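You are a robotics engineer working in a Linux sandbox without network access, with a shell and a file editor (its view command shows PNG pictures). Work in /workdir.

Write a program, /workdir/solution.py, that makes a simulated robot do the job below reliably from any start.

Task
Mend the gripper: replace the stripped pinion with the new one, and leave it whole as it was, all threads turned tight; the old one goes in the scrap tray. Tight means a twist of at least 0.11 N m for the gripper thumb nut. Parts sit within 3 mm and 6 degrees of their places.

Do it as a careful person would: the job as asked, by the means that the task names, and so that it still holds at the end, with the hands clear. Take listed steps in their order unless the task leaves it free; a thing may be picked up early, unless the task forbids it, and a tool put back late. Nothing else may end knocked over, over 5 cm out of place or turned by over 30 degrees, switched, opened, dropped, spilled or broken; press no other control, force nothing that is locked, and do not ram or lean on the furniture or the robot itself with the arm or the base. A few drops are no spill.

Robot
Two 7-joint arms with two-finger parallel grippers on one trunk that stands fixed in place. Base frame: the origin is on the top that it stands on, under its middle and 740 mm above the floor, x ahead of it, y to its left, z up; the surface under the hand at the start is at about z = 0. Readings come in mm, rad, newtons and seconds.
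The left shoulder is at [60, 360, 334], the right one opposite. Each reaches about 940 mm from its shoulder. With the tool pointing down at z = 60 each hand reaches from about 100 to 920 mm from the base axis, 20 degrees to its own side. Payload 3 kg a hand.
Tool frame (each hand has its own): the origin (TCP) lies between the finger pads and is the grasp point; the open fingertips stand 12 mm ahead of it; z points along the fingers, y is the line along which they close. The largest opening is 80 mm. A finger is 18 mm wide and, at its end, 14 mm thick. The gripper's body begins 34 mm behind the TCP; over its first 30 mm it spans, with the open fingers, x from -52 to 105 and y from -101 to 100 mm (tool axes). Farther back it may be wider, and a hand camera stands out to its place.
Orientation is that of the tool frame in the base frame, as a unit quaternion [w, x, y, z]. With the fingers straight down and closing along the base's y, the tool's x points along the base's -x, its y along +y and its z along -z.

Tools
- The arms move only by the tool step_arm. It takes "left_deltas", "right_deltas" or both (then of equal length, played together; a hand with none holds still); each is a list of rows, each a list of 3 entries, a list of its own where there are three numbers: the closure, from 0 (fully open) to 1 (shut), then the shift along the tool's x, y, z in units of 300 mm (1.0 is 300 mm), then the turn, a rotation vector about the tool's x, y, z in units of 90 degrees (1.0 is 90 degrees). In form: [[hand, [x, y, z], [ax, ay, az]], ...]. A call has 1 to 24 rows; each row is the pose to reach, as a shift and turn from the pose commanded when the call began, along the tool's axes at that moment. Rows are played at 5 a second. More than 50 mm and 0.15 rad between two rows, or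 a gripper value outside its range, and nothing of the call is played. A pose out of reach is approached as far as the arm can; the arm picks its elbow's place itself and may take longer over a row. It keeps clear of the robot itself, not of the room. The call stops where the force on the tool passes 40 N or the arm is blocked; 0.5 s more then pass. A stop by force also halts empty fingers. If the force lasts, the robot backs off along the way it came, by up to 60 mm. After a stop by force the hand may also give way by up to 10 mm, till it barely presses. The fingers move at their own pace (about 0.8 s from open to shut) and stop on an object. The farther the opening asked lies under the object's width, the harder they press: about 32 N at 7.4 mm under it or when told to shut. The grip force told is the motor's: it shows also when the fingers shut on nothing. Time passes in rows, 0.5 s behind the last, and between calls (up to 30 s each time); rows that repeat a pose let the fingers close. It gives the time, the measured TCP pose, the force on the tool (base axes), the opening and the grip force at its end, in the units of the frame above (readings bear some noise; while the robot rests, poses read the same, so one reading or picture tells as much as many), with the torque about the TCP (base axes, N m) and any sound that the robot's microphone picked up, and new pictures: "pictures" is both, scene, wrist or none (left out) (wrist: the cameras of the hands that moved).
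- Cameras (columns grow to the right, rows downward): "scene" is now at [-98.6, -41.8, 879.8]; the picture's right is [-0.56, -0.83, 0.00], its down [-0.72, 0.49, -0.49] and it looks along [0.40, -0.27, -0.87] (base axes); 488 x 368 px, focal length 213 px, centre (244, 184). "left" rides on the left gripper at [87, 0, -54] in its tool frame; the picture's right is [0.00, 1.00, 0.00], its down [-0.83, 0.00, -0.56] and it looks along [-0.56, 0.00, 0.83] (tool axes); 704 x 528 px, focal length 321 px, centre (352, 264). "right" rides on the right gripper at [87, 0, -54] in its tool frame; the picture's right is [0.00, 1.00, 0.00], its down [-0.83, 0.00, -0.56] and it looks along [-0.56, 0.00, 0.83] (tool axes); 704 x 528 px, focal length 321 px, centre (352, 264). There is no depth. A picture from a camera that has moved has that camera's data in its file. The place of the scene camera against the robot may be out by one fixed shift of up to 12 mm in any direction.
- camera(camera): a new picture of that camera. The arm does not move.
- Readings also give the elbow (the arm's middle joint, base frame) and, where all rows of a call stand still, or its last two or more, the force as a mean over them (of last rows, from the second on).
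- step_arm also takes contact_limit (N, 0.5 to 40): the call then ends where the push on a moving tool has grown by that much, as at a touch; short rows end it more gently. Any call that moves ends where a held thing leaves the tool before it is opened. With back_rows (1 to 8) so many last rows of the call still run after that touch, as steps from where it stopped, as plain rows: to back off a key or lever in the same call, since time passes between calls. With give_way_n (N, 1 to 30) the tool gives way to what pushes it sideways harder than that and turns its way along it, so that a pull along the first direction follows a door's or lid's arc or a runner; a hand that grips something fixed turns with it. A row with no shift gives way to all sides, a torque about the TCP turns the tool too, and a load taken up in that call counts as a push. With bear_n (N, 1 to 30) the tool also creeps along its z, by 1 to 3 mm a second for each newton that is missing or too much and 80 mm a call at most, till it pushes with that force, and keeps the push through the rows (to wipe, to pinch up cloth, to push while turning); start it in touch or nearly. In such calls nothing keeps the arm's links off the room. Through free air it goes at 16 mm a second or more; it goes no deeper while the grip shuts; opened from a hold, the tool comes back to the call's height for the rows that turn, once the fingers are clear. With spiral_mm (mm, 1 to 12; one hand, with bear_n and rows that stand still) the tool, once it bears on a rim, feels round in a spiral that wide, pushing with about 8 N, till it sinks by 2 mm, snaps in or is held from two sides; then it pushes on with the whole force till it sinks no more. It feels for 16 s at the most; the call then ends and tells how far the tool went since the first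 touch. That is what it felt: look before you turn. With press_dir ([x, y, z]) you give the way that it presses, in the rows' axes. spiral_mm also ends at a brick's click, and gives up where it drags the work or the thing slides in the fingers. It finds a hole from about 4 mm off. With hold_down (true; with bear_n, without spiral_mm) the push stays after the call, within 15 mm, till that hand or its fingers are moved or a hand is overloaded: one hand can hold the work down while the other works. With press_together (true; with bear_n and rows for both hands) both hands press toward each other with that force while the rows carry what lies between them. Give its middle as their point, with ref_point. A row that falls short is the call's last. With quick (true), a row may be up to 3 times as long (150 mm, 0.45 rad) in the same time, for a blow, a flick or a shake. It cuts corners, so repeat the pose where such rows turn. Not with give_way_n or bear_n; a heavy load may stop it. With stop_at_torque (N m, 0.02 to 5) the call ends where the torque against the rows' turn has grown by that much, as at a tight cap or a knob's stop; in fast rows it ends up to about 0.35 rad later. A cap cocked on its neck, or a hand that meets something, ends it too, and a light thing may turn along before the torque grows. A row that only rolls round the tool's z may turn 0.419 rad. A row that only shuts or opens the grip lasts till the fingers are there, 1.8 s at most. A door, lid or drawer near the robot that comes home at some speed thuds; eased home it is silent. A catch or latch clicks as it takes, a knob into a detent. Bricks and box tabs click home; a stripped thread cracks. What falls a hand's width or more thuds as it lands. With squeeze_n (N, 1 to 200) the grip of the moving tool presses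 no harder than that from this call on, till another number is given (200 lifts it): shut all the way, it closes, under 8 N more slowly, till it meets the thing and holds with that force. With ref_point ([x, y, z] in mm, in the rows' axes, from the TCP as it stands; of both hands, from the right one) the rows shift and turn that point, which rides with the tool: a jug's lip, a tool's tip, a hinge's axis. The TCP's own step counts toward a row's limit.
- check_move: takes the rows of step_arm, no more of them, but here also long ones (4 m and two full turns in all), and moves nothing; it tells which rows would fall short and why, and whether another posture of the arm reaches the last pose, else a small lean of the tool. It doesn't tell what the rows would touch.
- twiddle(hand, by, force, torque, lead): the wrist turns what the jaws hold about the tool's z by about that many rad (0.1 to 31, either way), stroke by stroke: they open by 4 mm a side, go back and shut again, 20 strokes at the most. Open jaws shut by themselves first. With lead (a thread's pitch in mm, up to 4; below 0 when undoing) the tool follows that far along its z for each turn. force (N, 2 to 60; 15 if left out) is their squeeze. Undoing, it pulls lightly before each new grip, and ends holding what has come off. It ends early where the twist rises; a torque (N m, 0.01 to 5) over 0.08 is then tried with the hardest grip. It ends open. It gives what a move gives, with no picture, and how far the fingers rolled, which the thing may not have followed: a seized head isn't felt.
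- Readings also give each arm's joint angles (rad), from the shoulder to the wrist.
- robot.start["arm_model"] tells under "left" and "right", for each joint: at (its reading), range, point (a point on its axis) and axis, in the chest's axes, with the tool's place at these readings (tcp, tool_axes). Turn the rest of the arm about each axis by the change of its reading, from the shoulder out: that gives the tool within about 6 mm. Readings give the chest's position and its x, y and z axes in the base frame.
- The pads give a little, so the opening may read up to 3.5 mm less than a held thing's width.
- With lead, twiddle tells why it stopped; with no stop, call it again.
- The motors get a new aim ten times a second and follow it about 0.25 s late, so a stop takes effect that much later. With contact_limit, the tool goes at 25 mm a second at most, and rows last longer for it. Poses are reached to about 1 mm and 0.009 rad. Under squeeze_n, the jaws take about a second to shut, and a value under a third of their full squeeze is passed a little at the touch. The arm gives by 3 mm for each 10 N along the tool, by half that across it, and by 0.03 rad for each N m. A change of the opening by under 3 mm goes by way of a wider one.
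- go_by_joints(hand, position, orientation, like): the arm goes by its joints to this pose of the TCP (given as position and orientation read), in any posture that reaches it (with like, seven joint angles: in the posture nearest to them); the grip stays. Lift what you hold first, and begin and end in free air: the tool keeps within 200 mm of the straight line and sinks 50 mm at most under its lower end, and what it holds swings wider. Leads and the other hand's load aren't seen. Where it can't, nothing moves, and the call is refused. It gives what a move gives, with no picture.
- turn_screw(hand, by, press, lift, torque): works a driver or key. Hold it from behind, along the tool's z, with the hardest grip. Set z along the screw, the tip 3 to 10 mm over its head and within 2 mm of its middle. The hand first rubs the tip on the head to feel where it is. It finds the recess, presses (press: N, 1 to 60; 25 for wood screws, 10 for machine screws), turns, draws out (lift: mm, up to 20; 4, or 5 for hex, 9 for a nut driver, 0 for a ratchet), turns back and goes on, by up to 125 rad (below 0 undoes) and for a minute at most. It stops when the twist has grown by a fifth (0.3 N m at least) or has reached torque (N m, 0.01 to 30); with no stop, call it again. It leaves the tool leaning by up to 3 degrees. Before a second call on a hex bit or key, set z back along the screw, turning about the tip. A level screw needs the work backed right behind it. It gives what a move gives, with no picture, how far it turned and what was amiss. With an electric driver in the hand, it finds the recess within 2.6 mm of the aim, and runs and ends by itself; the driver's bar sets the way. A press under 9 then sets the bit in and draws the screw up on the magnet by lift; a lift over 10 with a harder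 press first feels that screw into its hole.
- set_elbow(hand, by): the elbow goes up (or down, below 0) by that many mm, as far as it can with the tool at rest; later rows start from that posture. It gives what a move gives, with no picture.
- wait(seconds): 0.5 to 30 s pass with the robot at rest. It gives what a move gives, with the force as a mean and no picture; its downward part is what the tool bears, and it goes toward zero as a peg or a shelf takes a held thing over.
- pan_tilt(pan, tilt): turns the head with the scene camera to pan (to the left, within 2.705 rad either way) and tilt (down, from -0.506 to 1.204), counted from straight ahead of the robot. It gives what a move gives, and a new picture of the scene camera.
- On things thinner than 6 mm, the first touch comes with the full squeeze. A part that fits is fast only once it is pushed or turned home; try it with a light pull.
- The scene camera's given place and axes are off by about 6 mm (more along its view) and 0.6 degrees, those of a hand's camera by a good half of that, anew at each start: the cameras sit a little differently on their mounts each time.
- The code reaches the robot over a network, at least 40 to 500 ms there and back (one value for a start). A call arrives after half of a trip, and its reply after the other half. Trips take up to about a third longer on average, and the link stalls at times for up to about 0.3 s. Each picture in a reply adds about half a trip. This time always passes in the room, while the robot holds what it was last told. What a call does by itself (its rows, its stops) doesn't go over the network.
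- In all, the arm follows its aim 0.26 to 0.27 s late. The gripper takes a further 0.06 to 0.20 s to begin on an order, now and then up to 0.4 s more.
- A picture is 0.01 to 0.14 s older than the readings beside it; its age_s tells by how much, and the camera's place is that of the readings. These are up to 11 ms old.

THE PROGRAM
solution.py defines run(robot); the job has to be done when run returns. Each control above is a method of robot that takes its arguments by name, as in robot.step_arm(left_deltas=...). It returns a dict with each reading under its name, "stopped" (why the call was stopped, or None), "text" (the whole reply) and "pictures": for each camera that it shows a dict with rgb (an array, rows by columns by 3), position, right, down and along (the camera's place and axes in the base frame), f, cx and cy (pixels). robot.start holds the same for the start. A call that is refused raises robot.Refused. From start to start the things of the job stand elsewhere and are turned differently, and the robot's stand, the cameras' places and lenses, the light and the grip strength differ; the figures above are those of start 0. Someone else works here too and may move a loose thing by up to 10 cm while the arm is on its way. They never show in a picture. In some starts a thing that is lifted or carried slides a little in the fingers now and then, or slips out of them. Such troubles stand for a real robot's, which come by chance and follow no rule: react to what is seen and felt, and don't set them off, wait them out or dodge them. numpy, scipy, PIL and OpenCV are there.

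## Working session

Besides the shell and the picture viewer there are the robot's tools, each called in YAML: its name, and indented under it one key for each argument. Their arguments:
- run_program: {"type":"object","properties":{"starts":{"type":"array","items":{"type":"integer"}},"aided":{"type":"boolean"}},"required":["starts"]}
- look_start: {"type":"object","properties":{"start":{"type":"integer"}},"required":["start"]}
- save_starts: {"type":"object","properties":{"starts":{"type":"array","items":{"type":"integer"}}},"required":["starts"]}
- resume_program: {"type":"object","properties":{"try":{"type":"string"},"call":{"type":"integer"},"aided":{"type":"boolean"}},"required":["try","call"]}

Start 0 reads:
time_s: 0.0
left_position: [581.0, -103.0, 312.9]
left_orientation: [0.0, 0.0, 1.0, 0.0]
left_wrist_force: [0.0, 0.6, 0.2]
left_ft_torque: [0.01, 0.03, 0.01]
left_grip_width: 80.0
left_grip_force: 0.1
left_joint angles: [0.703, 0.485, 0.03, 1.44, -0.016, 1.218, 0.735]
left_elbow: [224.0, 215.2, 575.6]
right_position: [377.8, -510.0, 288.7]
right_orientation: [0.0, 0.0, 1.0, 0.0]
right_wrist_force: [-0.3, -0.4, 0.0]
right_ft_torque: [-0.03, 0.0, -0.02]
right_grip_width: 80.2
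right_grip_force: 0.2
right_joint angles: [-0.476, -0.567, 0.037, 2.738, 0.023, 0.97, -0.459]
right_elbow: [-28.8, -312.8, 646.3]
chest position: [0.1, 0.1, 334.0]
chest axes: [[1.0, 0.0, 0.0], [0.0, 1.0, 0.0], [0.0, 0.0, 1.0]]
head pan, tilt: [-0.597, 1.065]
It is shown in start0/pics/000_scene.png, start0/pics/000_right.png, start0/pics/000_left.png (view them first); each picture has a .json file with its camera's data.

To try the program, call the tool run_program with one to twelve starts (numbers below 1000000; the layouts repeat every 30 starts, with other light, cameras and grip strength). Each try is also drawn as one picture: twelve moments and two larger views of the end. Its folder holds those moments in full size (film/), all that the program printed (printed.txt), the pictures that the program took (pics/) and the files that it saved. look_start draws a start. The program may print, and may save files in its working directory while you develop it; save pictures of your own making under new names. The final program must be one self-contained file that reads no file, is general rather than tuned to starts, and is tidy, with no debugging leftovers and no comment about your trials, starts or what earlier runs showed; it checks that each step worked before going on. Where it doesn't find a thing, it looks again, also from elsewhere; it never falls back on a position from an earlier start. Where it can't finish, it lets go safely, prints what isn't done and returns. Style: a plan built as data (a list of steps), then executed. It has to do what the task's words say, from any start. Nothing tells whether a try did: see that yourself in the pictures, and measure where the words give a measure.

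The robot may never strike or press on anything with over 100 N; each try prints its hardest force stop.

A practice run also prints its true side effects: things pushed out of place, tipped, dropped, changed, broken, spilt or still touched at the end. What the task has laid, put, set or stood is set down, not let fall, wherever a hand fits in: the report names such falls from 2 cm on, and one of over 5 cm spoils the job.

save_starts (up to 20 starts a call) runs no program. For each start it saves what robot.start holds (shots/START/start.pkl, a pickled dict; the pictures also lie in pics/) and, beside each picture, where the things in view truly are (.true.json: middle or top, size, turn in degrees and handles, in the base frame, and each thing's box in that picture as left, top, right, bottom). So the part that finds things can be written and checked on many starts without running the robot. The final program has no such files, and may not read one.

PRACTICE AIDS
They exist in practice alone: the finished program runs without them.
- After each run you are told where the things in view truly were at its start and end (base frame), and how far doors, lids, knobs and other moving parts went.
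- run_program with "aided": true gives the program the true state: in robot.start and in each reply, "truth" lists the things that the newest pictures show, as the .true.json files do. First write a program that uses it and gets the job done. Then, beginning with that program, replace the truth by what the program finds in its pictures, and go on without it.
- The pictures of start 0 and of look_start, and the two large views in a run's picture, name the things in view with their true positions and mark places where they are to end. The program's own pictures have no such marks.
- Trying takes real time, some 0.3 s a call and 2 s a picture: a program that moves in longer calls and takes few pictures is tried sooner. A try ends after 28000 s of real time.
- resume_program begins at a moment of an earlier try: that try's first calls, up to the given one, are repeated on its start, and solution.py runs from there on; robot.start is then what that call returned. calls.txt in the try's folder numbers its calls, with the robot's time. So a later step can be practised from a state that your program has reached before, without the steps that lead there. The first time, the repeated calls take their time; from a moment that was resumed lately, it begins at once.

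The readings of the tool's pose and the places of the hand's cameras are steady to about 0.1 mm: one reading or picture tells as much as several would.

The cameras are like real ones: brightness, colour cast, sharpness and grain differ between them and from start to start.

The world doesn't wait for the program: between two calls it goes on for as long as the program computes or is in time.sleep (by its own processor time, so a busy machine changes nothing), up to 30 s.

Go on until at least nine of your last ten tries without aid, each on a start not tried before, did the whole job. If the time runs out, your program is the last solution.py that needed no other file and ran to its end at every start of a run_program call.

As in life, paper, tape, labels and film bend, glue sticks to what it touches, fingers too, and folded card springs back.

```bash
cd /workdir; ls -laR . | head -50; cat start0/pics/*.json; nproc; free -g; python3 -c "import sys,numpy,scipy,cv2,PIL;print(sys.version,numpy.__version__,scipy.__version__,cv2.__version__)"
```

```text
.:
total 16
drwxr-xr-x  4 agent agent 4096 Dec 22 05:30 .
drwxr-xr-x 22 root  root  4096 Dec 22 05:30 ..
drwxr-xr-x  2 agent agent 4096 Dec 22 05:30 pics
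drwxr-xr-x  3 agent agent 4096 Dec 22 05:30 start0

./pics:
total 8
drwxr-xr-x 2 agent agent 4096 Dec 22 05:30 .
drwxr-xr-x 4 agent agent 4096 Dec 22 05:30 ..

./start0:
total 12
drwxr-xr-x 3 agent agent 4096 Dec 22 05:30 .
drwxr-xr-x 4 agent agent 4096 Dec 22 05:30 ..
drwxr-xr-x 2 agent agent 4096 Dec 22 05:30 pics

./start0/pics:
total 1164
drwxr-xr-x 2 agent agent   4096 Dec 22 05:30 .
drwxr-xr-x 3 agent agent   4096 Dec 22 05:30 ..
-rw-r--r-- 1 agent agent    195 Jan  1  1970 000_left.json
-rw-r--r-- 1 agent agent 473927 Jan  1  1970 000_left.png
-rw-r--r-- 1 agent agent    194 Jan  1  1970 000_right.json
-rw-r--r-- 1 agent agent 429161 Jan  1  1970 000_right.png
-rw-r--r-- 1 agent agent    196 Jan  1  1970 000_scene.json
-rw-r--r-- 1 agent agent 265916 Jan  1  1970 000_scene.png
{"position": [494.6, -103.0, 366.6], "right": [-0.0006, 1.0, -0.0011], "down": [0.8273, 0.0011, 0.5618], "along": [0.5618, -0.0006, -0.8273], "f": 321.3, "cx": 352.0, "cy": 264.0, "age_s": 0.047}{"position": [291.4, -509.1, 342.2], "right": [-0.0006, 1.0, -0.0011], "down": [0.8272, 0.0012, 0.5619], "along": [0.5619, -0.0006, -0.8272], "f": 321.3, "cx": 352.0, "cy": 264.0, "age_s": 0.04}{"position": [-98.6, -41.8, 879.8], "right": [-0.5626, -0.8267, 0.0], "down": [-0.7228, 0.4919, -0.4855], "along": [0.4013, -0.2731, -0.8743], "f": 212.6, "cx": 244.0, "cy": 184.0, "age_s": 0.015}2
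               total        used        free      shared  buff/cache   available
Mem:               3           0           3           0           0           3
Swap:              0           0           0
3.13.15 (main, Aug  5 2026, 12:25:43) [GCC 15.3.0] 2.3.5 1.16.1 4.12.0
```

View /workdir/start0/pics/000_scene.png

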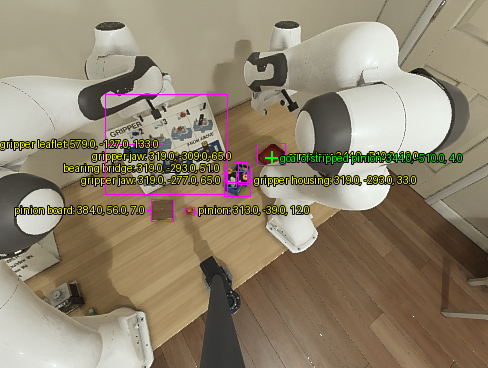

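View /workdir/start0/pics/000_right.png

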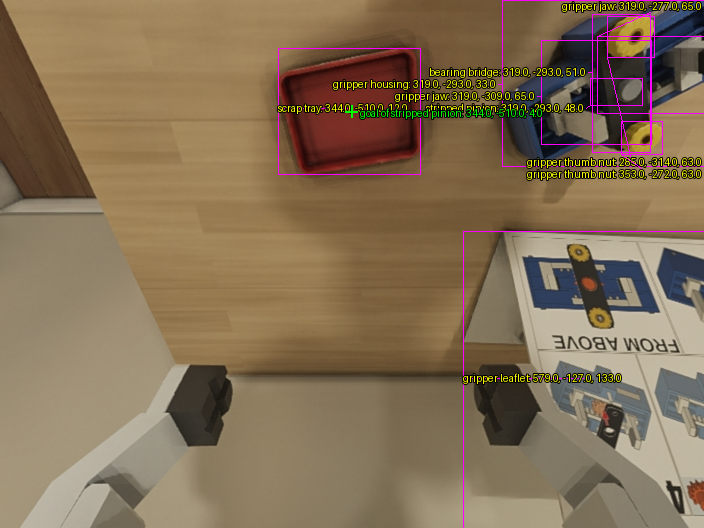

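View /workdir/start0/pics/000_left.png

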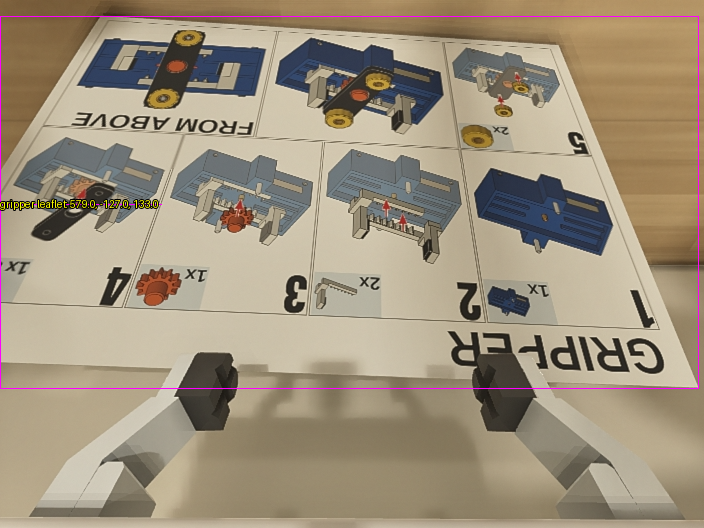

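save_starts:
  starts: [0,1,2,3,4,5,6,7,8,9,10,11,12,13,14,15,16,17,18,19]

```text
shots/0: start.pkl, pics/000_scene.true.json, pics/000_right.true.json, pics/000_left.true.json
shots/1: start.pkl, pics/000_scene.true.json, pics/000_right.true.json, pics/000_left.true.json
shots/2: start.pkl, pics/000_scene.true.json, pics/000_right.true.json, pics/000_left.true.json
shots/3: start.pkl, pics/000_scene.true.json, pics/000_right.true.json, pics/000_left.true.json
shots/4: start.pkl, pics/000_scene.true.json, pics/000_right.true.json, pics/000_left.true.json
shots/5: start.pkl, pics/000_scene.true.json, pics/000_right.true.json, pics/000_left.true.json
shots/6: start.pkl, pics/000_scene.true.json, pics/000_right.true.json, pics/000_left.true.json
shots/7: start.pkl, pics/000_scene.true.json, pics/000_right.true.json, pics/000_left.true.json
shots/8: start.pkl, pics/000_scene.true.json, pics/000_right.true.json, pics/000_left.true.json
shots/9: start.pkl, pics/000_scene.true.json, pics/000_right.true.json, pics/000_left.true.json
shots/10: start.pkl, pics/000_scene.true.json, pics/000_right.true.json, pics/000_left.true.json
shots/11: start.pkl, pics/000_scene.true.json, pics/000_right.true.json, pics/000_left.true.json
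shots/12: start.pkl, pics/000_scene.true.json, pics/000_right.true.json, pics/000_left.true.json
shots/13: start.pkl, pics/000_scene.true.json, pics/000_right.true.json, pics/000_left.true.json
shots/14: start.pkl, pics/000_scene.true.json, pics/000_right.true.json, pics/000_left.true.json
shots/15: start.pkl, pics/000_scene.true.json, pics/000_right.true.json, pics/000_left.true.json
shots/16: start.pkl, pics/000_scene.true.json, pics/000_right.true.json, pics/000_left.true.json
shots/17: start.pkl, pics/000_scene.true.json, pics/000_right.true.json, pics/000_left.true.json
shots/18: start.pkl, pics/000_scene.true.json, pics/000_right.true.json, pics/000_left.true.json
shots/19: start.pkl, pics/000_scene.true.json, pics/000_right.true.json, pics/000_left.true.json
```

look_start:
  start: 1

```text
time_s: 0.0
left_position: [565.4, 46.4, 296.8]
left_orientation: [0.0, 0.0, 1.0, 0.0]
left_wrist_force: [0.2, 0.4, 0.4]
left_ft_torque: [0.01, 0.02, -0.01]
left_grip_width: 79.9
left_grip_force: 0.1
left_joint angles: [0.497, 0.173, 0.061, 1.941, -0.012, 1.028, 0.564]
left_elbow: [176.8, 293.0, 630.4]
right_position: [467.0, -336.2, 275.8]
right_orientation: [0.0, 0.0, 1.0, 0.0]
right_wrist_force: [-0.3, -1.1, -0.1]
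right_ft_torque: [-0.02, -0.02, -0.03]
right_grip_width: 79.9
right_grip_force: 0.1
right_joint angles: [0.014, -0.351, 0.045, 2.599, 0.019, 0.894, 0.044]
right_elbow: [28.9, -355.9, 658.6]
chest position: [-0.1, 0.0, 334.0]
chest axes: [[1.0, 0.0, 0.0], [0.0, 1.0, 0.0], [0.0, 0.0, 1.0]]
head pan, tilt: [-0.396, 1.07]
pictures: runs/002_start1/pics/000_scene.png, runs/002_start1/pics/000_right.png, runs/002_start1/pics/000_left.png
```

save_starts:
  starts: [20,21,22,23,24,25,26,27,28,29]

```text
shots/20: start.pkl, pics/000_scene.true.json, pics/000_right.true.json, pics/000_left.true.json
shots/21: start.pkl, pics/000_scene.true.json, pics/000_right.true.json, pics/000_left.true.json
shots/22: start.pkl, pics/000_scene.true.json, pics/000_right.true.json, pics/000_left.true.json
shots/23: start.pkl, pics/000_scene.true.json, pics/000_right.true.json, pics/000_left.true.json
shots/24: start.pkl, pics/000_scene.true.json, pics/000_right.true.json, pics/000_left.true.json
shots/25: start.pkl, pics/000_scene.true.json, pics/000_right.true.json, pics/000_left.true.json
shots/26: start.pkl, pics/000_scene.true.json, pics/000_right.true.json, pics/000_left.true.json
shots/27: start.pkl, pics/000_scene.true.json, pics/000_right.true.json, pics/000_left.true.json
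shots/28: start.pkl, pics/000_scene.true.json, pics/000_right.true.json, pics/000_left.true.json
shots/29: start.pkl, pics/000_scene.true.json, pics/000_right.true.json, pics/000_left.true.json
```

```bash
cd /workdir; ls shots/0 shots/0/pics; for f in shots/0/pics/*.true.json; do echo $f; cat $f; echo; done; python3 -c "
import pickle
d=pickle.load(open('shots/0/start.pkl','rb'))
for k,v in d.items():
    if k=='pictures':
        for c,p in v.items(): print(c,{a:(b if a!='rgb' else b.shape) for a,b in p.items()})
    else: print(k,repr(v))
"
```

```text
shots/0:
pics
start.pkl

shots/0/pics:
000_left.json
000_left.png
000_left.true.json
000_right.json
000_right.png
000_right.true.json
000_scene.json
000_scene.png
000_scene.true.json
shots/0/pics/000_left.true.json
{"time_s": 0.0, "things": [{"name": "gripper housing", "centre": [319.0, -293.0, 33.0], "size": [140.0, 100.0, 67.0], "yaw": -58.0, "tilt": 0, "foot_top_z": [0.0, 67.0]}, {"name": "gripper jaw", "centre": [319.0, -309.0, 65.0], "size": [77.0, 34.0, 58.0], "yaw": -58.0, "tilt": 0, "foot_top_z": [36.0, 94.0]}, {"name": "gripper jaw", "centre": [319.0, -277.0, 65.0], "size": [77.0, 34.0, 58.0], "yaw": 122.0, "tilt": 0, "foot_top_z": [36.0, 94.0]}, {"name": "pinion", "centre": [313.0, -39.0, 12.0], "size": [35.0, 35.0, 24.0], "yaw": 91.0, "tilt": 0, "foot_top_z": [0.0, 25.0]}, {"name": "bearing bridge", "centre": [319.0, -293.0, 51.0], "size": [28.0, 102.0, 8.0], "yaw": -58.0, "tilt": 0, "foot_top_z": [47.0, 55.0]}, {"name": "gripper thumb nut", "centre": [285.0, -314.0, 63.0], "size": [24.0, 24.0, 16.0], "yaw": -58.0, "tilt": 0, "foot_top_z": [55.0, 71.0]}, {"name": "gripper thumb nut", "centre": [353.0, -272.0, 63.0], "size": [24.0, 24.0, 16.0], "yaw": -58.0, "tilt": 0, "foot_top_z": [55.0, 71.0]}, {"name": "stripped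 pinion", "centre": [319.0, -293.0, 48.0], "size": [35.0, 35.0, 24.0], "yaw": -58.0, "tilt": 0, "foot_top_z": [36.0, 61.0]}, {"name": "grip scrap tray", "top": [344.0, -510.0, 4.0], "size": [114.0, 84.0], "yaw": -80.0}, {"name": "gripper leaflet", "centre": [579.0, -127.0, 133.0], "size": [420.0, 193.0, 265.0], "yaw": -93.0, "tilt": 0, "foot_top_z": [0.0, 265.0], "box": [0, 16, 698, 388]}, {"name": "scrap tray", "centre": [344.0, -510.0, 12.0], "size": [120.0, 90.0, 24.0], "yaw": -80.0, "tilt": 0, "foot_top_z": [0.0, 24.0]}, {"name": "pinion board", "centre": [384.0, 56.0, 7.0], "size": [90.0, 90.0, 14.0], "yaw": -117.0, "tilt": 0, "foot_top_z": [0.0, 14.0]}]}
shots/0/pics/000_right.true.json
{"time_s": 0.0, "things": [{"name": "gripper housing", "centre": [319.0, -293.0, 33.0], "size": [140.0, 100.0, 67.0], "yaw": -58.0, "tilt": 0, "foot_top_z": [0.0, 67.0], "box": [502, 0, 704, 166]}, {"name": "gripper jaw", "centre": [319.0, -309.0, 65.0], "size": [77.0, 34.0, 58.0], "yaw": -58.0, "tilt": 0, "foot_top_z": [36.0, 94.0], "box": [541, 40, 651, 144]}, {"name": "gripper jaw", "centre": [319.0, -277.0, 65.0], "size": [77.0, 34.0, 58.0], "yaw": 122.0, "tilt": 0, "foot_top_z": [36.0, 94.0], "box": [597, 36, 704, 113]}, {"name": "pinion", "centre": [313.0, -39.0, 12.0], "size": [35.0, 35.0, 24.0], "yaw": 91.0, "tilt": 0, "foot_top_z": [0.0, 25.0]}, {"name": "bearing bridge", "centre": [319.0, -293.0, 51.0], "size": [28.0, 102.0, 8.0], "yaw": -58.0, "tilt": 0, "foot_top_z": [47.0, 55.0], "box": [592, 14, 650, 152]}, {"name": "gripper thumb nut", "centre": [285.0, -314.0, 63.0], "size": [24.0, 24.0, 16.0], "yaw": -58.0, "tilt": 0, "foot_top_z": [55.0, 71.0], "box": [607, 16, 654, 57]}, {"name": "gripper thumb nut", "centre": [353.0, -272.0, 63.0], "size": [24.0, 24.0, 16.0], "yaw":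 -58.0, "tilt": 0, "foot_top_z": [55.0, 71.0], "box": [621, 121, 662, 154]}, {"name": "stripped pinion", "centre": [319.0, -293.0, 48.0], "size": [35.0, 35.0, 24.0], "yaw": -58.0, "tilt": 0, "foot_top_z": [36.0, 61.0], "box": [590, 78, 642, 105]}, {"name": "grip scrap tray", "top": [344.0, -510.0, 4.0], "size": [114.0, 84.0], "yaw": -80.0}, {"name": "gripper leaflet", "centre": [579.0, -127.0, 133.0], "size": [420.0, 193.0, 265.0], "yaw": -93.0, "tilt": 0, "foot_top_z": [0.0, 265.0], "box": [463, 231, 704, 528]}, {"name": "scrap tray", "centre": [344.0, -510.0, 12.0], "size": [120.0, 90.0, 24.0], "yaw": -80.0, "tilt": 0, "foot_top_z": [0.0, 24.0], "box": [278, 48, 420, 174]}, {"name": "pinion board", "centre": [384.0, 56.0, 7.0], "size": [90.0, 90.0, 14.0], "yaw": -117.0, "tilt": 0, "foot_top_z": [0.0, 14.0]}]}
shots/0/pics/000_scene.true.json
{"time_s": 0.0, "things": [{"name": "gripper housing", "centre": [319.0, -293.0, 33.0], "size": [140.0, 100.0, 67.0], "yaw": -58.0, "tilt": 0, "foot_top_z": [0.0, 67.0], "box": [224, 163, 250, 196]}, {"name": "gripper jaw", "centre": [319.0, -309.0, 65.0], "size": [77.0, 34.0, 58.0], "yaw": -58.0, "tilt": 0, "foot_top_z": [36.0, 94.0], "box": [238, 162, 247, 184]}, {"name": "gripper jaw", "centre": [319.0, -277.0, 65.0], "size": [77.0, 34.0, 58.0], "yaw": 122.0, "tilt": 0, "foot_top_z": [36.0, 94.0], "box": [227, 171, 236, 187]}, {"name": "pinion", "centre": [313.0, -39.0, 12.0], "size": [35.0, 35.0, 24.0], "yaw": 91.0, "tilt": 0, "foot_top_z": [0.0, 25.0], "box": [185, 207, 194, 215]}, {"name": "bearing bridge", "centre": [319.0, -293.0, 51.0], "size": [28.0, 102.0, 8.0], "yaw": -58.0, "tilt": 0, "foot_top_z": [47.0, 55.0], "box": [226, 171, 248, 182]}, {"name": "gripper thumb nut", "centre": [285.0, -314.0, 63.0], "size": [24.0,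 24.0, 16.0], "yaw": -58.0, "tilt": 0, "foot_top_z": [55.0, 71.0]}, {"name": "gripper thumb nut", "centre": [353.0, -272.0, 63.0], "size": [24.0, 24.0, 16.0], "yaw": -58.0, "tilt": 0, "foot_top_z": [55.0, 71.0]}, {"name": "stripped pinion", "centre": [319.0, -293.0, 48.0], "size": [35.0, 35.0, 24.0], "yaw": -58.0, "tilt": 0, "foot_top_z": [36.0, 61.0]}, {"name": "grip scrap tray", "top": [344.0, -510.0, 4.0], "size": [114.0, 84.0], "yaw": -80.0}, {"name": "gripper leaflet", "centre": [579.0, -127.0, 133.0], "size": [420.0, 193.0, 265.0], "yaw": -93.0, "tilt": 0, "foot_top_z": [0.0, 265.0], "box": [105, 94, 227, 194]}, {"name": "scrap tray", "centre": [344.0, -510.0, 12.0], "size": [120.0, 90.0, 24.0], "yaw": -80.0, "tilt": 0, "foot_top_z": [0.0, 24.0], "box": [257, 143, 285, 165]}, {"name": "pinion board", "centre": [384.0, 56.0, 7.0], "size": [90.0, 90.0, 14.0], "yaw": -117.0, "tilt": 0, "foot_top_z": [0.0, 14.0], "box": [151, 199, 173, 221]}]}
stopped None
text 'time_s: 0.0\nleft_position: [581.0, -103.0, 312.9]\nleft_orientation: [0.0, 0.0, 1.0, 0.0]\nleft_wrist_force: [0.0, 0.6, 0.2]\nleft_ft_torque: [0.01, 0.03, 0.01]\nleft_grip_width: 80.0\nleft_grip_force: 0.1\nleft_joint angles: [0.703, 0.485, 0.03, 1.44, -0.016, 1.218, 0.735]\nleft_elbow: [224.0, 215.2, 575.6]\nright_position: [377.8, -510.0, 288.7]\nright_orientation: [0.0, 0.0, 1.0, 0.0]\nright_wrist_force: [-0.3, -0.4, 0.0]\nright_ft_torque: [-0.03, 0.0, -0.02]\nright_grip_width: 80.2\nright_grip_force: 0.2\nright_joint angles: [-0.476, -0.567, 0.037, 2.738, 0.023, 0.97, -0.459]\nright_elbow: [-28.8, -312.8, 646.3]\nchest position: [0.1, 0.1, 334.0]\nchest axes: [[1.0, 0.0, 0.0], [0.0, 1.0, 0.0], [0.0, 0.0, 1.0]]\nhead pan, tilt: [-0.597, 1.065]'
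time_s 0.0
left_position [581.0, -103.0, 312.9]
left_orientation [0.0, 0.0, 1.0, 0.0]
left_wrist_force [0.0, 0.6, 0.2]
left_ft_torque [0.01, 0.03, 0.01]
left_grip_width 80.0
left_grip_force 0.1
left_joint angles [0.703, 0.485, 0.03, 1.44, -0.016, 1.218, 0.735]
left_elbow [224.0, 215.2, 575.6]
right_position [377.8, -510.0, 288.7]
right_orientation [0.0, 0.0, 1.0, 0.0]
right_wrist_force [-0.3, -0.4, 0.0]
right_ft_torque [-0.03, 0.0, -0.02]
right_grip_width 80.2
right_grip_force 0.2
right_joint angles [-0.476, -0.567, 0.037, 2.738, 0.023, 0.97, -0.459]
right_elbow [-28.8, -312.8, 646.3]
chest position [0.1, 0.1, 334.0]
chest axes [[1.0, 0.0, 0.0], [0.0, 1.0, 0.0], [0.0, 0.0, 1.0]]
head pan, tilt [-0.597, 1.065]
scene {'position': array([-98.6, -41.8, 879.8]), 'right': array([-0.5626, -0.8267,  0.    ]), 'down': array([-0.7228,  0.4919, -0.4855]), 'along': array([ 0.4013, -0.2731, -0.8743]), 'f': 212.6, 'cx': 244.0, 'cy': 184.0, 'age_s': 0.015, 'rgb': (368, 488, 3)}
right {'position': array([ 291.4, -509.1,  342.2]), 'right': array([-6.0e-04,  1.0e+00, -1.1e-03]), 'down': array([0.8272, 0.0012, 0.5619]), 'along': array([ 5.619e-01, -6.000e-04, -8.272e-01]), 'f': 321.3, 'cx': 352.0, 'cy': 264.0, 'age_s': 0.04, 'rgb': (528, 704, 3)}
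left {'position': array([ 494.6, -103. ,  366.6]), 'right': array([-6.0e-04,  1.0e+00, -1.1e-03]), 'down': array([0.8273, 0.0011, 0.5618]), 'along': array([ 5.618e-01, -6.000e-04, -8.273e-01]), 'f': 321.3, 'cx': 352.0, 'cy': 264.0, 'age_s': 0.047, 'rgb': (528, 704, 3)}
arm_model {'left': {'at': [0.70267, 0.4845, 0.03037, 1.4399, -0.01501, 1.21754, 0.73478], 'range': [[-2.86234, 2.86234], [-1.72788, 1.72788], [-2.86234, 2.86234], [0.10472, 3.03687], [-2.86234, 2.86234], [-0.57596, 3.12414], [-3.64774, 2.07694]], 'point': [[60.0, 360.0, 0.0], [60.0, 360.0, 0.0], [172.3, 264.9, 279.7], [226.4, 215.8, 241.3], [515.7, -43.9, 185.8], [515.7, -43.9, 185.8], [581.0, -103.0, 78.8]], 'axis': [[0.0, 0.0, -1.0], [0.6462, 0.7631, 0.0], [-0.3554, 0.301, -0.8849], [0.6665, 0.7454, -0.0142], [-0.6961, 0.6291, 0.3459], [0.6705, 0.742, 0.0], [0.0, 0.0, 1.0]], 'slides': [False, False, False, False, False, False, False], 'tcp': [581.0, -103.0, -21.2], 'tool_axes': [[-1.0, 0.0, 0.0], [0.0, 1.0, 0.0], [0.0, 0.0, -1.0]]}, 'right': {'at': [-0.47665, -0.56688, 0.03595, 2.73842, 0.02339, 0.96988, -0.45955], 'range': [[-2.86234, 2.86234], [-1.72788, 1.72788], [-2.86234, 2.86234], [0.10472, 3.03687], [-2.86234, 2.86234], [-0.57596, 3.12414], [-3.64774, 2.07694]], 'point': [[60.0, -360.0, 0.0], [60.0, -360.0, 0.0], [-90.8, -282.1, 266.6], [-27.6, -311.4, 310.9], [298.9, -470.8, 161.8], [298.9, -470.8, 161.8], [377.8, -509.9, 54.8]], 'axis': [[0.0, 0.0, 1.0], [0.4588, 0.8885, 0.0], [-0.4772, 0.2464, 0.8435], [0.4315, 0.9019, -0.0193], [0.7393, -0.3658, -0.5654], [0.4435, 0.8963, 0.0], [0.0, 0.0, -1.0]], 'slides': [False, False, False, False, False, False, False], 'tcp': [377.8, -509.9, -45.2], 'tool_axes': [[-1.0, 0.0, 0.0], [0.0, 1.0, 0.0], [0.0, 0.0, -1.0]]}}
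```

```bash
cd /workdir; cat > layouts.py <<'E'
import json,pickle
for s in range(30):
    t=json.load(open(f'shots/{s}/pics/000_scene.true.json'))['things']
    d=pickle.load(open(f'shots/{s}/start.pkl','rb'))
    o=[]
    for x in t:
        if x['name'] in('gripper housing','pinion','scrap tray','pinion board','gripper leaflet'):
            o.append("%s(%d,%d,%d|%d)"%(x['name'].split()[-1][:4],*x['centre'],x['yaw']))
    print(s,' '.join(o),'L',[int(v) for v in d['left_position']],'R',[int(v) for v in d['right_position']], len(t))
E
python3 layouts.py
python3 - <<'E'
import json
for s in range(30):
    t=json.load(open(f'/workdir/shots/{s}/pics/000_scene.true.json'))['things']
    print(s,[(x['name'][-6:],x['size'],x['yaw'],x['foot_top_z']) for x in t if x['name'] in('gripper housing','pinion','stripped pinion','gripper thumb nut')], set(x['name'] for x in t)-{'gripper housing','gripper jaw','pinion','bearing bridge','gripper thumb nut','stripped pinion','grip scrap tray','gripper leaflet','scrap tray','pinion board'})
E
```

```text
0 hous(319,-293,33|-58) pini(313,-39,12|91) leaf(579,-127,133|-93) tray(344,-510,12|-80) boar(384,56,7|-117) L [581, -103, 312] R [377, -510, 288] 12
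1 hous(302,-53,33|-117) pini(140,-175,12|50) leaf(493,-269,133|-90) tray(262,-230,12|-164) boar(290,132,7|-110) L [565, 46, 296] R [467, -336, 275] 11
2 hous(309,-117,33|-106) pini(324,54,12|74) leaf(553,-140,133|-92) boar(344,151,7|-100) L [558, 44, 275] R [364, -408, 336] 11
3 hous(317,46,33|-77) pini(313,392,12|135) leaf(591,64,133|-83) tray(389,-225,12|-95) boar(370,282,7|-94) L [534, 204, 312] R [585, -251, 266] 9
4 hous(209,-229,33|-95) pini(258,-16,12|122) leaf(527,-102,133|-88) tray(286,-404,12|-62) boar(321,88,7|-82) L [635, -64, 253] R [412, -458, 338] 9
5 hous(281,36,33|-87) pini(451,9,12|89) leaf(599,38,133|-92) boar(407,287,7|-103) L [511, 266, 348] R [603, -222, 348] 8
6 hous(248,20,33|-105) pini(374,96,12|-120) leaf(605,-72,133|-82) boar(363,233,7|-75) tray(331,-148,12|80) L [552, 190, 275] R [486, -217, 340] 9
7 hous(337,62,33|-112) pini(147,83,12|-45) leaf(555,12,133|-89) boar(301,231,7|-115) L [562, 280, 333] R [644, -231, 298] 8
8 hous(333,-118,33|-81) pini(278,67,20|168) leaf(540,-232,133|-91) tray(255,-387,12|-68) boar(313,97,7|-100) L [569, 3, 308] R [476, -468, 335] 10
9 hous(285,74,33|-132) pini(471,136,12|-60) leaf(616,54,133|-87) boar(400,300,7|-97) tray(326,-187,12|-99) L [622, 299, 299] R [626, -235, 296] 9
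10 hous(329,56,33|-73) pini(197,106,12|-105) leaf(547,37,133|-86) boar(296,337,7|-79) L [529, 284, 316] R [622, -164, 338] 8
11 hous(322,-161,33|-144) tray(323,-404,12|-61) leaf(550,-230,133|-90) boar(306,85,7|-74) L [540, -34, 359] R [485, -500, 280] 8
12 hous(305,-65,33|-104) pini(105,-154,12|-27) leaf(503,-140,133|-92) tray(265,-397,12|-103) boar(302,141,7|-108) L [557, 45, 279] R [412, -395, 342] 11
13 hous(123,126,33|-146) pini(414,248,12|130) leaf(591,205,133|-95) tray(362,102,12|-78) boar(362,426,7|-59) L [445, 495, 357] R [521, 34, 323] 9
14 hous(405,-162,33|-96) pini(405,135,20|-91) leaf(576,-206,133|-90) tray(387,-382,12|-114) boar(371,130,7|-96) L [520, -12, 275] R [439, -435, 315] 12
15 hous(309,-292,33|-127) pini(417,-92,12|-154) leaf(573,-166,133|-93) tray(400,-499,12|-110) boar(353,36,7|-89) L [566, -114, 338] R [450, -498, 320] 10
16 hous(350,34,33|-74) pini(404,271,17|130) boar(348,290,7|-90) leaf(612,-17,133|-88) tray(292,-209,12|-83) L [498, 247, 259] R [475, -194, 351] 11
17 hous(211,-191,33|-95) leaf(521,-269,133|-86) tray(294,-393,12|-112) L [565, -11, 351] R [418, -520, 361] 7
18 hous(319,-122,33|-80) pini(301,60,12|66) leaf(607,-173,133|-88) tray(384,-459,12|-52) boar(404,69,7|-117) L [606, -24, 327] R [471, -471, 338] 9
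19 hous(228,35,33|-92) pini(380,92,12|136) leaf(556,144,133|-95) tray(251,-155,12|-102) boar(293,325,7|-118) L [607, 318, 292] R [524, -206, 293] 11
20 hous(291,-113,33|-102) pini(287,6,12|34) leaf(580,-28,133|-94) tray(323,-388,12|-103) boar(363,126,7|-121) L [553, -87, 324] R [454, -469, 361] 11
21 hous(301,62,33|-88) pini(321,357,20|167) leaf(600,80,133|-90) tray(331,-122,12|-91) boar(369,382,7|-101) L [577, 383, 336] R [552, -189, 257] 11
22 hous(368,-104,33|-66) pini(334,92,17|146) leaf(600,-69,133|-95) tray(346,-342,12|-65) boar(341,148,7|-80) L [514, -15, 334] R [418, -371, 296] 12
23 hous(308,-100,33|-56) pini(231,115,12|73) leaf(545,-212,133|-84) tray(286,-276,12|-1) boar(311,134,7|-97) L [604, 67, 334] R [508, -434, 336] 9
24 hous(285,3,33|-56) pini(414,9,12|-74) leaf(597,56,133|-96) tray(403,-235,12|-89) boar(365,311,7|-82) L [569, 200, 341] R [595, -315, 340] 9
25 hous(141,-125,33|-98) pini(311,81,12|-117) leaf(598,-182,133|-90) tray(341,-283,12|-82) boar(356,235,7|-123) L [482, -48, 265] R [436, -537, 349] 11
26 hous(170,-170,33|-60) pini(342,-193,12|100) tray(375,-451,12|-71) leaf(604,-185,133|-99) boar(353,35,7|-96) L [525, -9, 340] R [453, -496, 302] 11
27 hous(360,-152,33|-124) pini(330,140,20|-109) leaf(595,-76,133|-88) tray(344,-410,12|-76) boar(345,110,7|-87) L [557, -45, 349] R [307, -414, 345] 12
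28 hous(316,-118,33|-89) pini(323,143,17|-67) leaf(579,-216,133|-75) tray(320,-403,12|-82) boar(370,107,7|-113) L [612, 3, 298] R [414, -507, 361] 9
29 hous(177,-110,33|-87) pini(168,152,12|56) leaf(501,-96,133|-93) tray(310,-110,12|65) boar(276,178,7|-112) L [546, -8, 291] R [389, -539, 323] 11
0 [('ousing', [140.0, 100.0, 67.0], -58.0, [0.0, 67.0]), ('pinion', [35.0, 35.0, 24.0], 91.0, [0.0, 25.0]), ('mb nut', [24.0, 24.0, 16.0], -58.0, [55.0, 71.0]), ('mb nut', [24.0, 24.0, 16.0], -58.0, [55.0, 71.0]), ('pinion', [35.0, 35.0, 24.0], -58.0, [36.0, 61.0])] set()
1 [('ousing', [140.0, 100.0, 67.0], -117.0, [0.0, 67.0]), ('pinion', [35.0, 35.0, 24.0], 50.0, [0.0, 25.0]), ('mb nut', [24.0, 24.0, 16.0], -117.0, [55.0, 71.0]), ('mb nut', [24.0, 24.0, 16.0], -117.0, [55.0, 71.0])] set()
2 [('ousing', [140.0, 100.0, 67.0], -106.0, [0.0, 67.0]), ('pinion', [35.0, 35.0, 24.0], 74.0, [0.0, 25.0]), ('mb nut', [24.0, 24.0, 16.0], -106.0, [55.0, 71.0]), ('mb nut', [24.0, 24.0, 16.0], -106.0, [55.0, 71.0]), ('pinion', [35.0, 35.0, 24.0], -106.0, [36.0, 61.0])] set()
3 [('ousing', [140.0, 100.0, 67.0], -77.0, [0.0, 67.0]), ('pinion', [35.0, 35.0, 24.0], 135.0, [0.0, 25.0])] set()
4 [('ousing', [140.0, 100.0, 67.0], -95.0, [0.0, 67.0]), ('pinion', [35.0, 35.0, 24.0], 122.0, [0.0, 25.0])] set()
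5 [('ousing', [140.0, 100.0, 67.0], -87.0, [0.0, 67.0]), ('pinion', [35.0, 35.0, 24.0], 89.0, [0.0, 25.0])] set()
6 [('ousing', [140.0, 100.0, 67.0], -105.0, [0.0, 67.0]), ('pinion', [35.0, 35.0, 24.0], -120.0, [0.0, 25.0])] set()
7 [('ousing', [140.0, 100.0, 67.0], -112.0, [0.0, 67.0]), ('pinion', [35.0, 35.0, 24.0], -45.0, [0.0, 25.0])] set()
8 [('ousing', [140.0, 100.0, 67.0], -81.0, [0.0, 67.0]), ('pinion', [35.0, 35.0, 24.0], 168.0, [8.0, 33.0]), ('mb nut', [24.0, 24.0, 16.0], -81.0, [55.0, 71.0]), ('mb nut', [24.0, 24.0, 16.0], -81.0, [55.0, 71.0])] set()
9 [('ousing', [140.0, 100.0, 67.0], -132.0, [0.0, 67.0]), ('pinion', [35.0, 35.0, 24.0], -60.0, [0.0, 25.0])] set()
10 [('ousing', [140.0, 100.0, 67.0], -73.0, [0.0, 67.0]), ('pinion', [35.0, 35.0, 24.0], -105.0, [0.0, 25.0])] set()
11 [('ousing', [140.0, 100.0, 67.0], -144.0, [0.0, 67.0])] set()
12 [('ousing', [140.0, 100.0, 67.0], -104.0, [0.0, 67.0]), ('pinion', [35.0, 35.0, 24.0], -27.0, [0.0, 25.0]), ('mb nut', [24.0, 24.0, 16.0], -104.0, [55.0, 71.0]), ('mb nut', [24.0, 24.0, 16.0], -104.0, [55.0, 71.0])] set()
13 [('ousing', [140.0, 100.0, 67.0], -146.0, [0.0, 67.0]), ('pinion', [35.0, 35.0, 24.0], 130.0, [0.0, 25.0])] set()
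14 [('ousing', [140.0, 100.0, 67.0], -96.0, [0.0, 67.0]), ('pinion', [35.0, 35.0, 24.0], -91.0, [8.0, 33.0]), ('mb nut', [24.0, 24.0, 16.0], -96.0, [55.0, 71.0]), ('mb nut', [24.0, 24.0, 16.0], -96.0, [55.0, 71.0]), ('pinion', [35.0, 35.0, 24.0], -96.0, [36.0, 61.0])] set()
15 [('ousing', [140.0, 100.0, 67.0], -127.0, [0.0, 67.0]), ('pinion', [35.0, 35.0, 24.0], -154.0, [0.0, 25.0]), ('mb nut', [24.0, 24.0, 16.0], -127.0, [55.0, 71.0])] set()
16 [('ousing', [140.0, 100.0, 67.0], -74.0, [0.0, 67.0]), ('pinion', [35.0, 35.0, 24.0], 130.0, [-3.0, 37.0]), ('mb nut', [24.0, 24.0, 16.0], -74.0, [55.0, 71.0]), ('mb nut', [24.0, 24.0, 16.0], -74.0, [55.0, 71.0])] set()
17 [('ousing', [140.0, 100.0, 67.0], -95.0, [0.0, 67.0])] set()
18 [('ousing', [140.0, 100.0, 67.0], -80.0, [0.0, 67.0]), ('pinion', [35.0, 35.0, 24.0], 66.0, [0.0, 25.0])] set()
19 [('ousing', [140.0, 100.0, 67.0], -92.0, [0.0, 67.0]), ('pinion', [35.0, 35.0, 24.0], 136.0, [0.0, 25.0]), ('mb nut', [24.0, 24.0, 16.0], -92.0, [55.0, 71.0]), ('mb nut', [24.0, 24.0, 16.0], -92.0, [55.0, 71.0])] set()
20 [('ousing', [140.0, 100.0, 67.0], -102.0, [0.0, 67.0]), ('pinion', [35.0, 35.0, 24.0], 34.0, [0.0, 25.0]), ('mb nut', [24.0, 24.0, 16.0], -102.0, [55.0, 71.0]), ('mb nut', [24.0, 24.0, 16.0], -102.0, [55.0, 71.0])] set()
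21 [('ousing', [140.0, 100.0, 67.0], -88.0, [0.0, 67.0]), ('pinion', [35.0, 35.0, 24.0], 167.0, [8.0, 33.0]), ('mb nut', [24.0, 24.0, 16.0], -88.0, [55.0, 71.0]), ('mb nut', [24.0, 24.0, 16.0], -88.0, [55.0, 71.0])] set()
22 [('ousing', [140.0, 100.0, 67.0], -66.0, [0.0, 67.0]), ('pinion', [35.0, 35.0, 24.0], 146.0, [-3.0, 38.0]), ('mb nut', [24.0, 24.0, 16.0], -66.0, [55.0, 71.0]), ('mb nut', [24.0, 24.0, 16.0], -66.0, [55.0, 71.0]), ('pinion', [35.0, 35.0, 24.0], -66.0, [36.0, 61.0])] set()
23 [('ousing', [140.0, 100.0, 67.0], -56.0, [0.0, 67.0]), ('pinion', [35.0, 35.0, 24.0], 73.0, [0.0, 25.0])] set()
24 [('ousing', [140.0, 100.0, 67.0], -56.0, [0.0, 67.0]), ('pinion', [35.0, 35.0, 24.0], -74.0, [0.0, 25.0])] set()
25 [('ousing', [140.0, 100.0, 67.0], -98.0, [0.0, 67.0]), ('pinion', [35.0, 35.0, 24.0], -117.0, [0.0, 25.0]), ('mb nut', [24.0, 24.0, 16.0], -98.0, [55.0, 71.0]), ('mb nut', [24.0, 24.0, 16.0], -98.0, [55.0, 71.0])] set()
26 [('ousing', [140.0, 100.0, 67.0], -60.0, [0.0, 67.0]), ('pinion', [35.0, 35.0, 24.0], 100.0, [0.0, 25.0]), ('mb nut', [24.0, 24.0, 16.0], -60.0, [55.0, 71.0]), ('mb nut', [24.0, 24.0, 16.0], -60.0, [55.0, 71.0])] set()
27 [('ousing', [140.0, 100.0, 67.0], -124.0, [0.0, 67.0]), ('pinion', [35.0, 35.0, 24.0], -109.0, [8.0, 33.0]), ('mb nut', [24.0, 24.0, 16.0], -124.0, [55.0, 71.0]), ('mb nut', [24.0, 24.0, 16.0], -124.0, [55.0, 71.0]), ('pinion', [35.0, 35.0, 24.0], -124.0, [36.0, 61.0])] set()
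28 [('ousing', [140.0, 100.0, 67.0], -89.0, [0.0, 67.0]), ('pinion', [35.0, 35.0, 24.0], -67.0, [-3.0, 36.0])] set()
29 [('ousing', [140.0, 100.0, 67.0], -87.0, [0.0, 67.0]), ('pinion', [35.0, 35.0, 24.0], 56.0, [0.0, 25.0]), ('mb nut', [24.0, 24.0, 16.0], -87.0, [55.0, 71.0]), ('mb nut', [24.0, 24.0, 16.0], -87.0, [55.0, 71.0])] set()
```

```bash
cd /workdir; python3 - <<'E'
from PIL import Image
for k in range(2):
    W=Image.new('RGB',(488*4,368*3))
    for i in range(12):
        W.paste(Image.open(f'shots/{k*12+i}/pics/000_scene.png'),((i%4)*488,(i//4)*368))
    W.save(f'/tmp/sc{k}.png')
im=Image.open('shots/0/pics/000_left.png').rotate(180).resize((1408,1056),Image.LANCZOS); im.save('/tmp/leaf.png')
E
```

```text
(no output)
```

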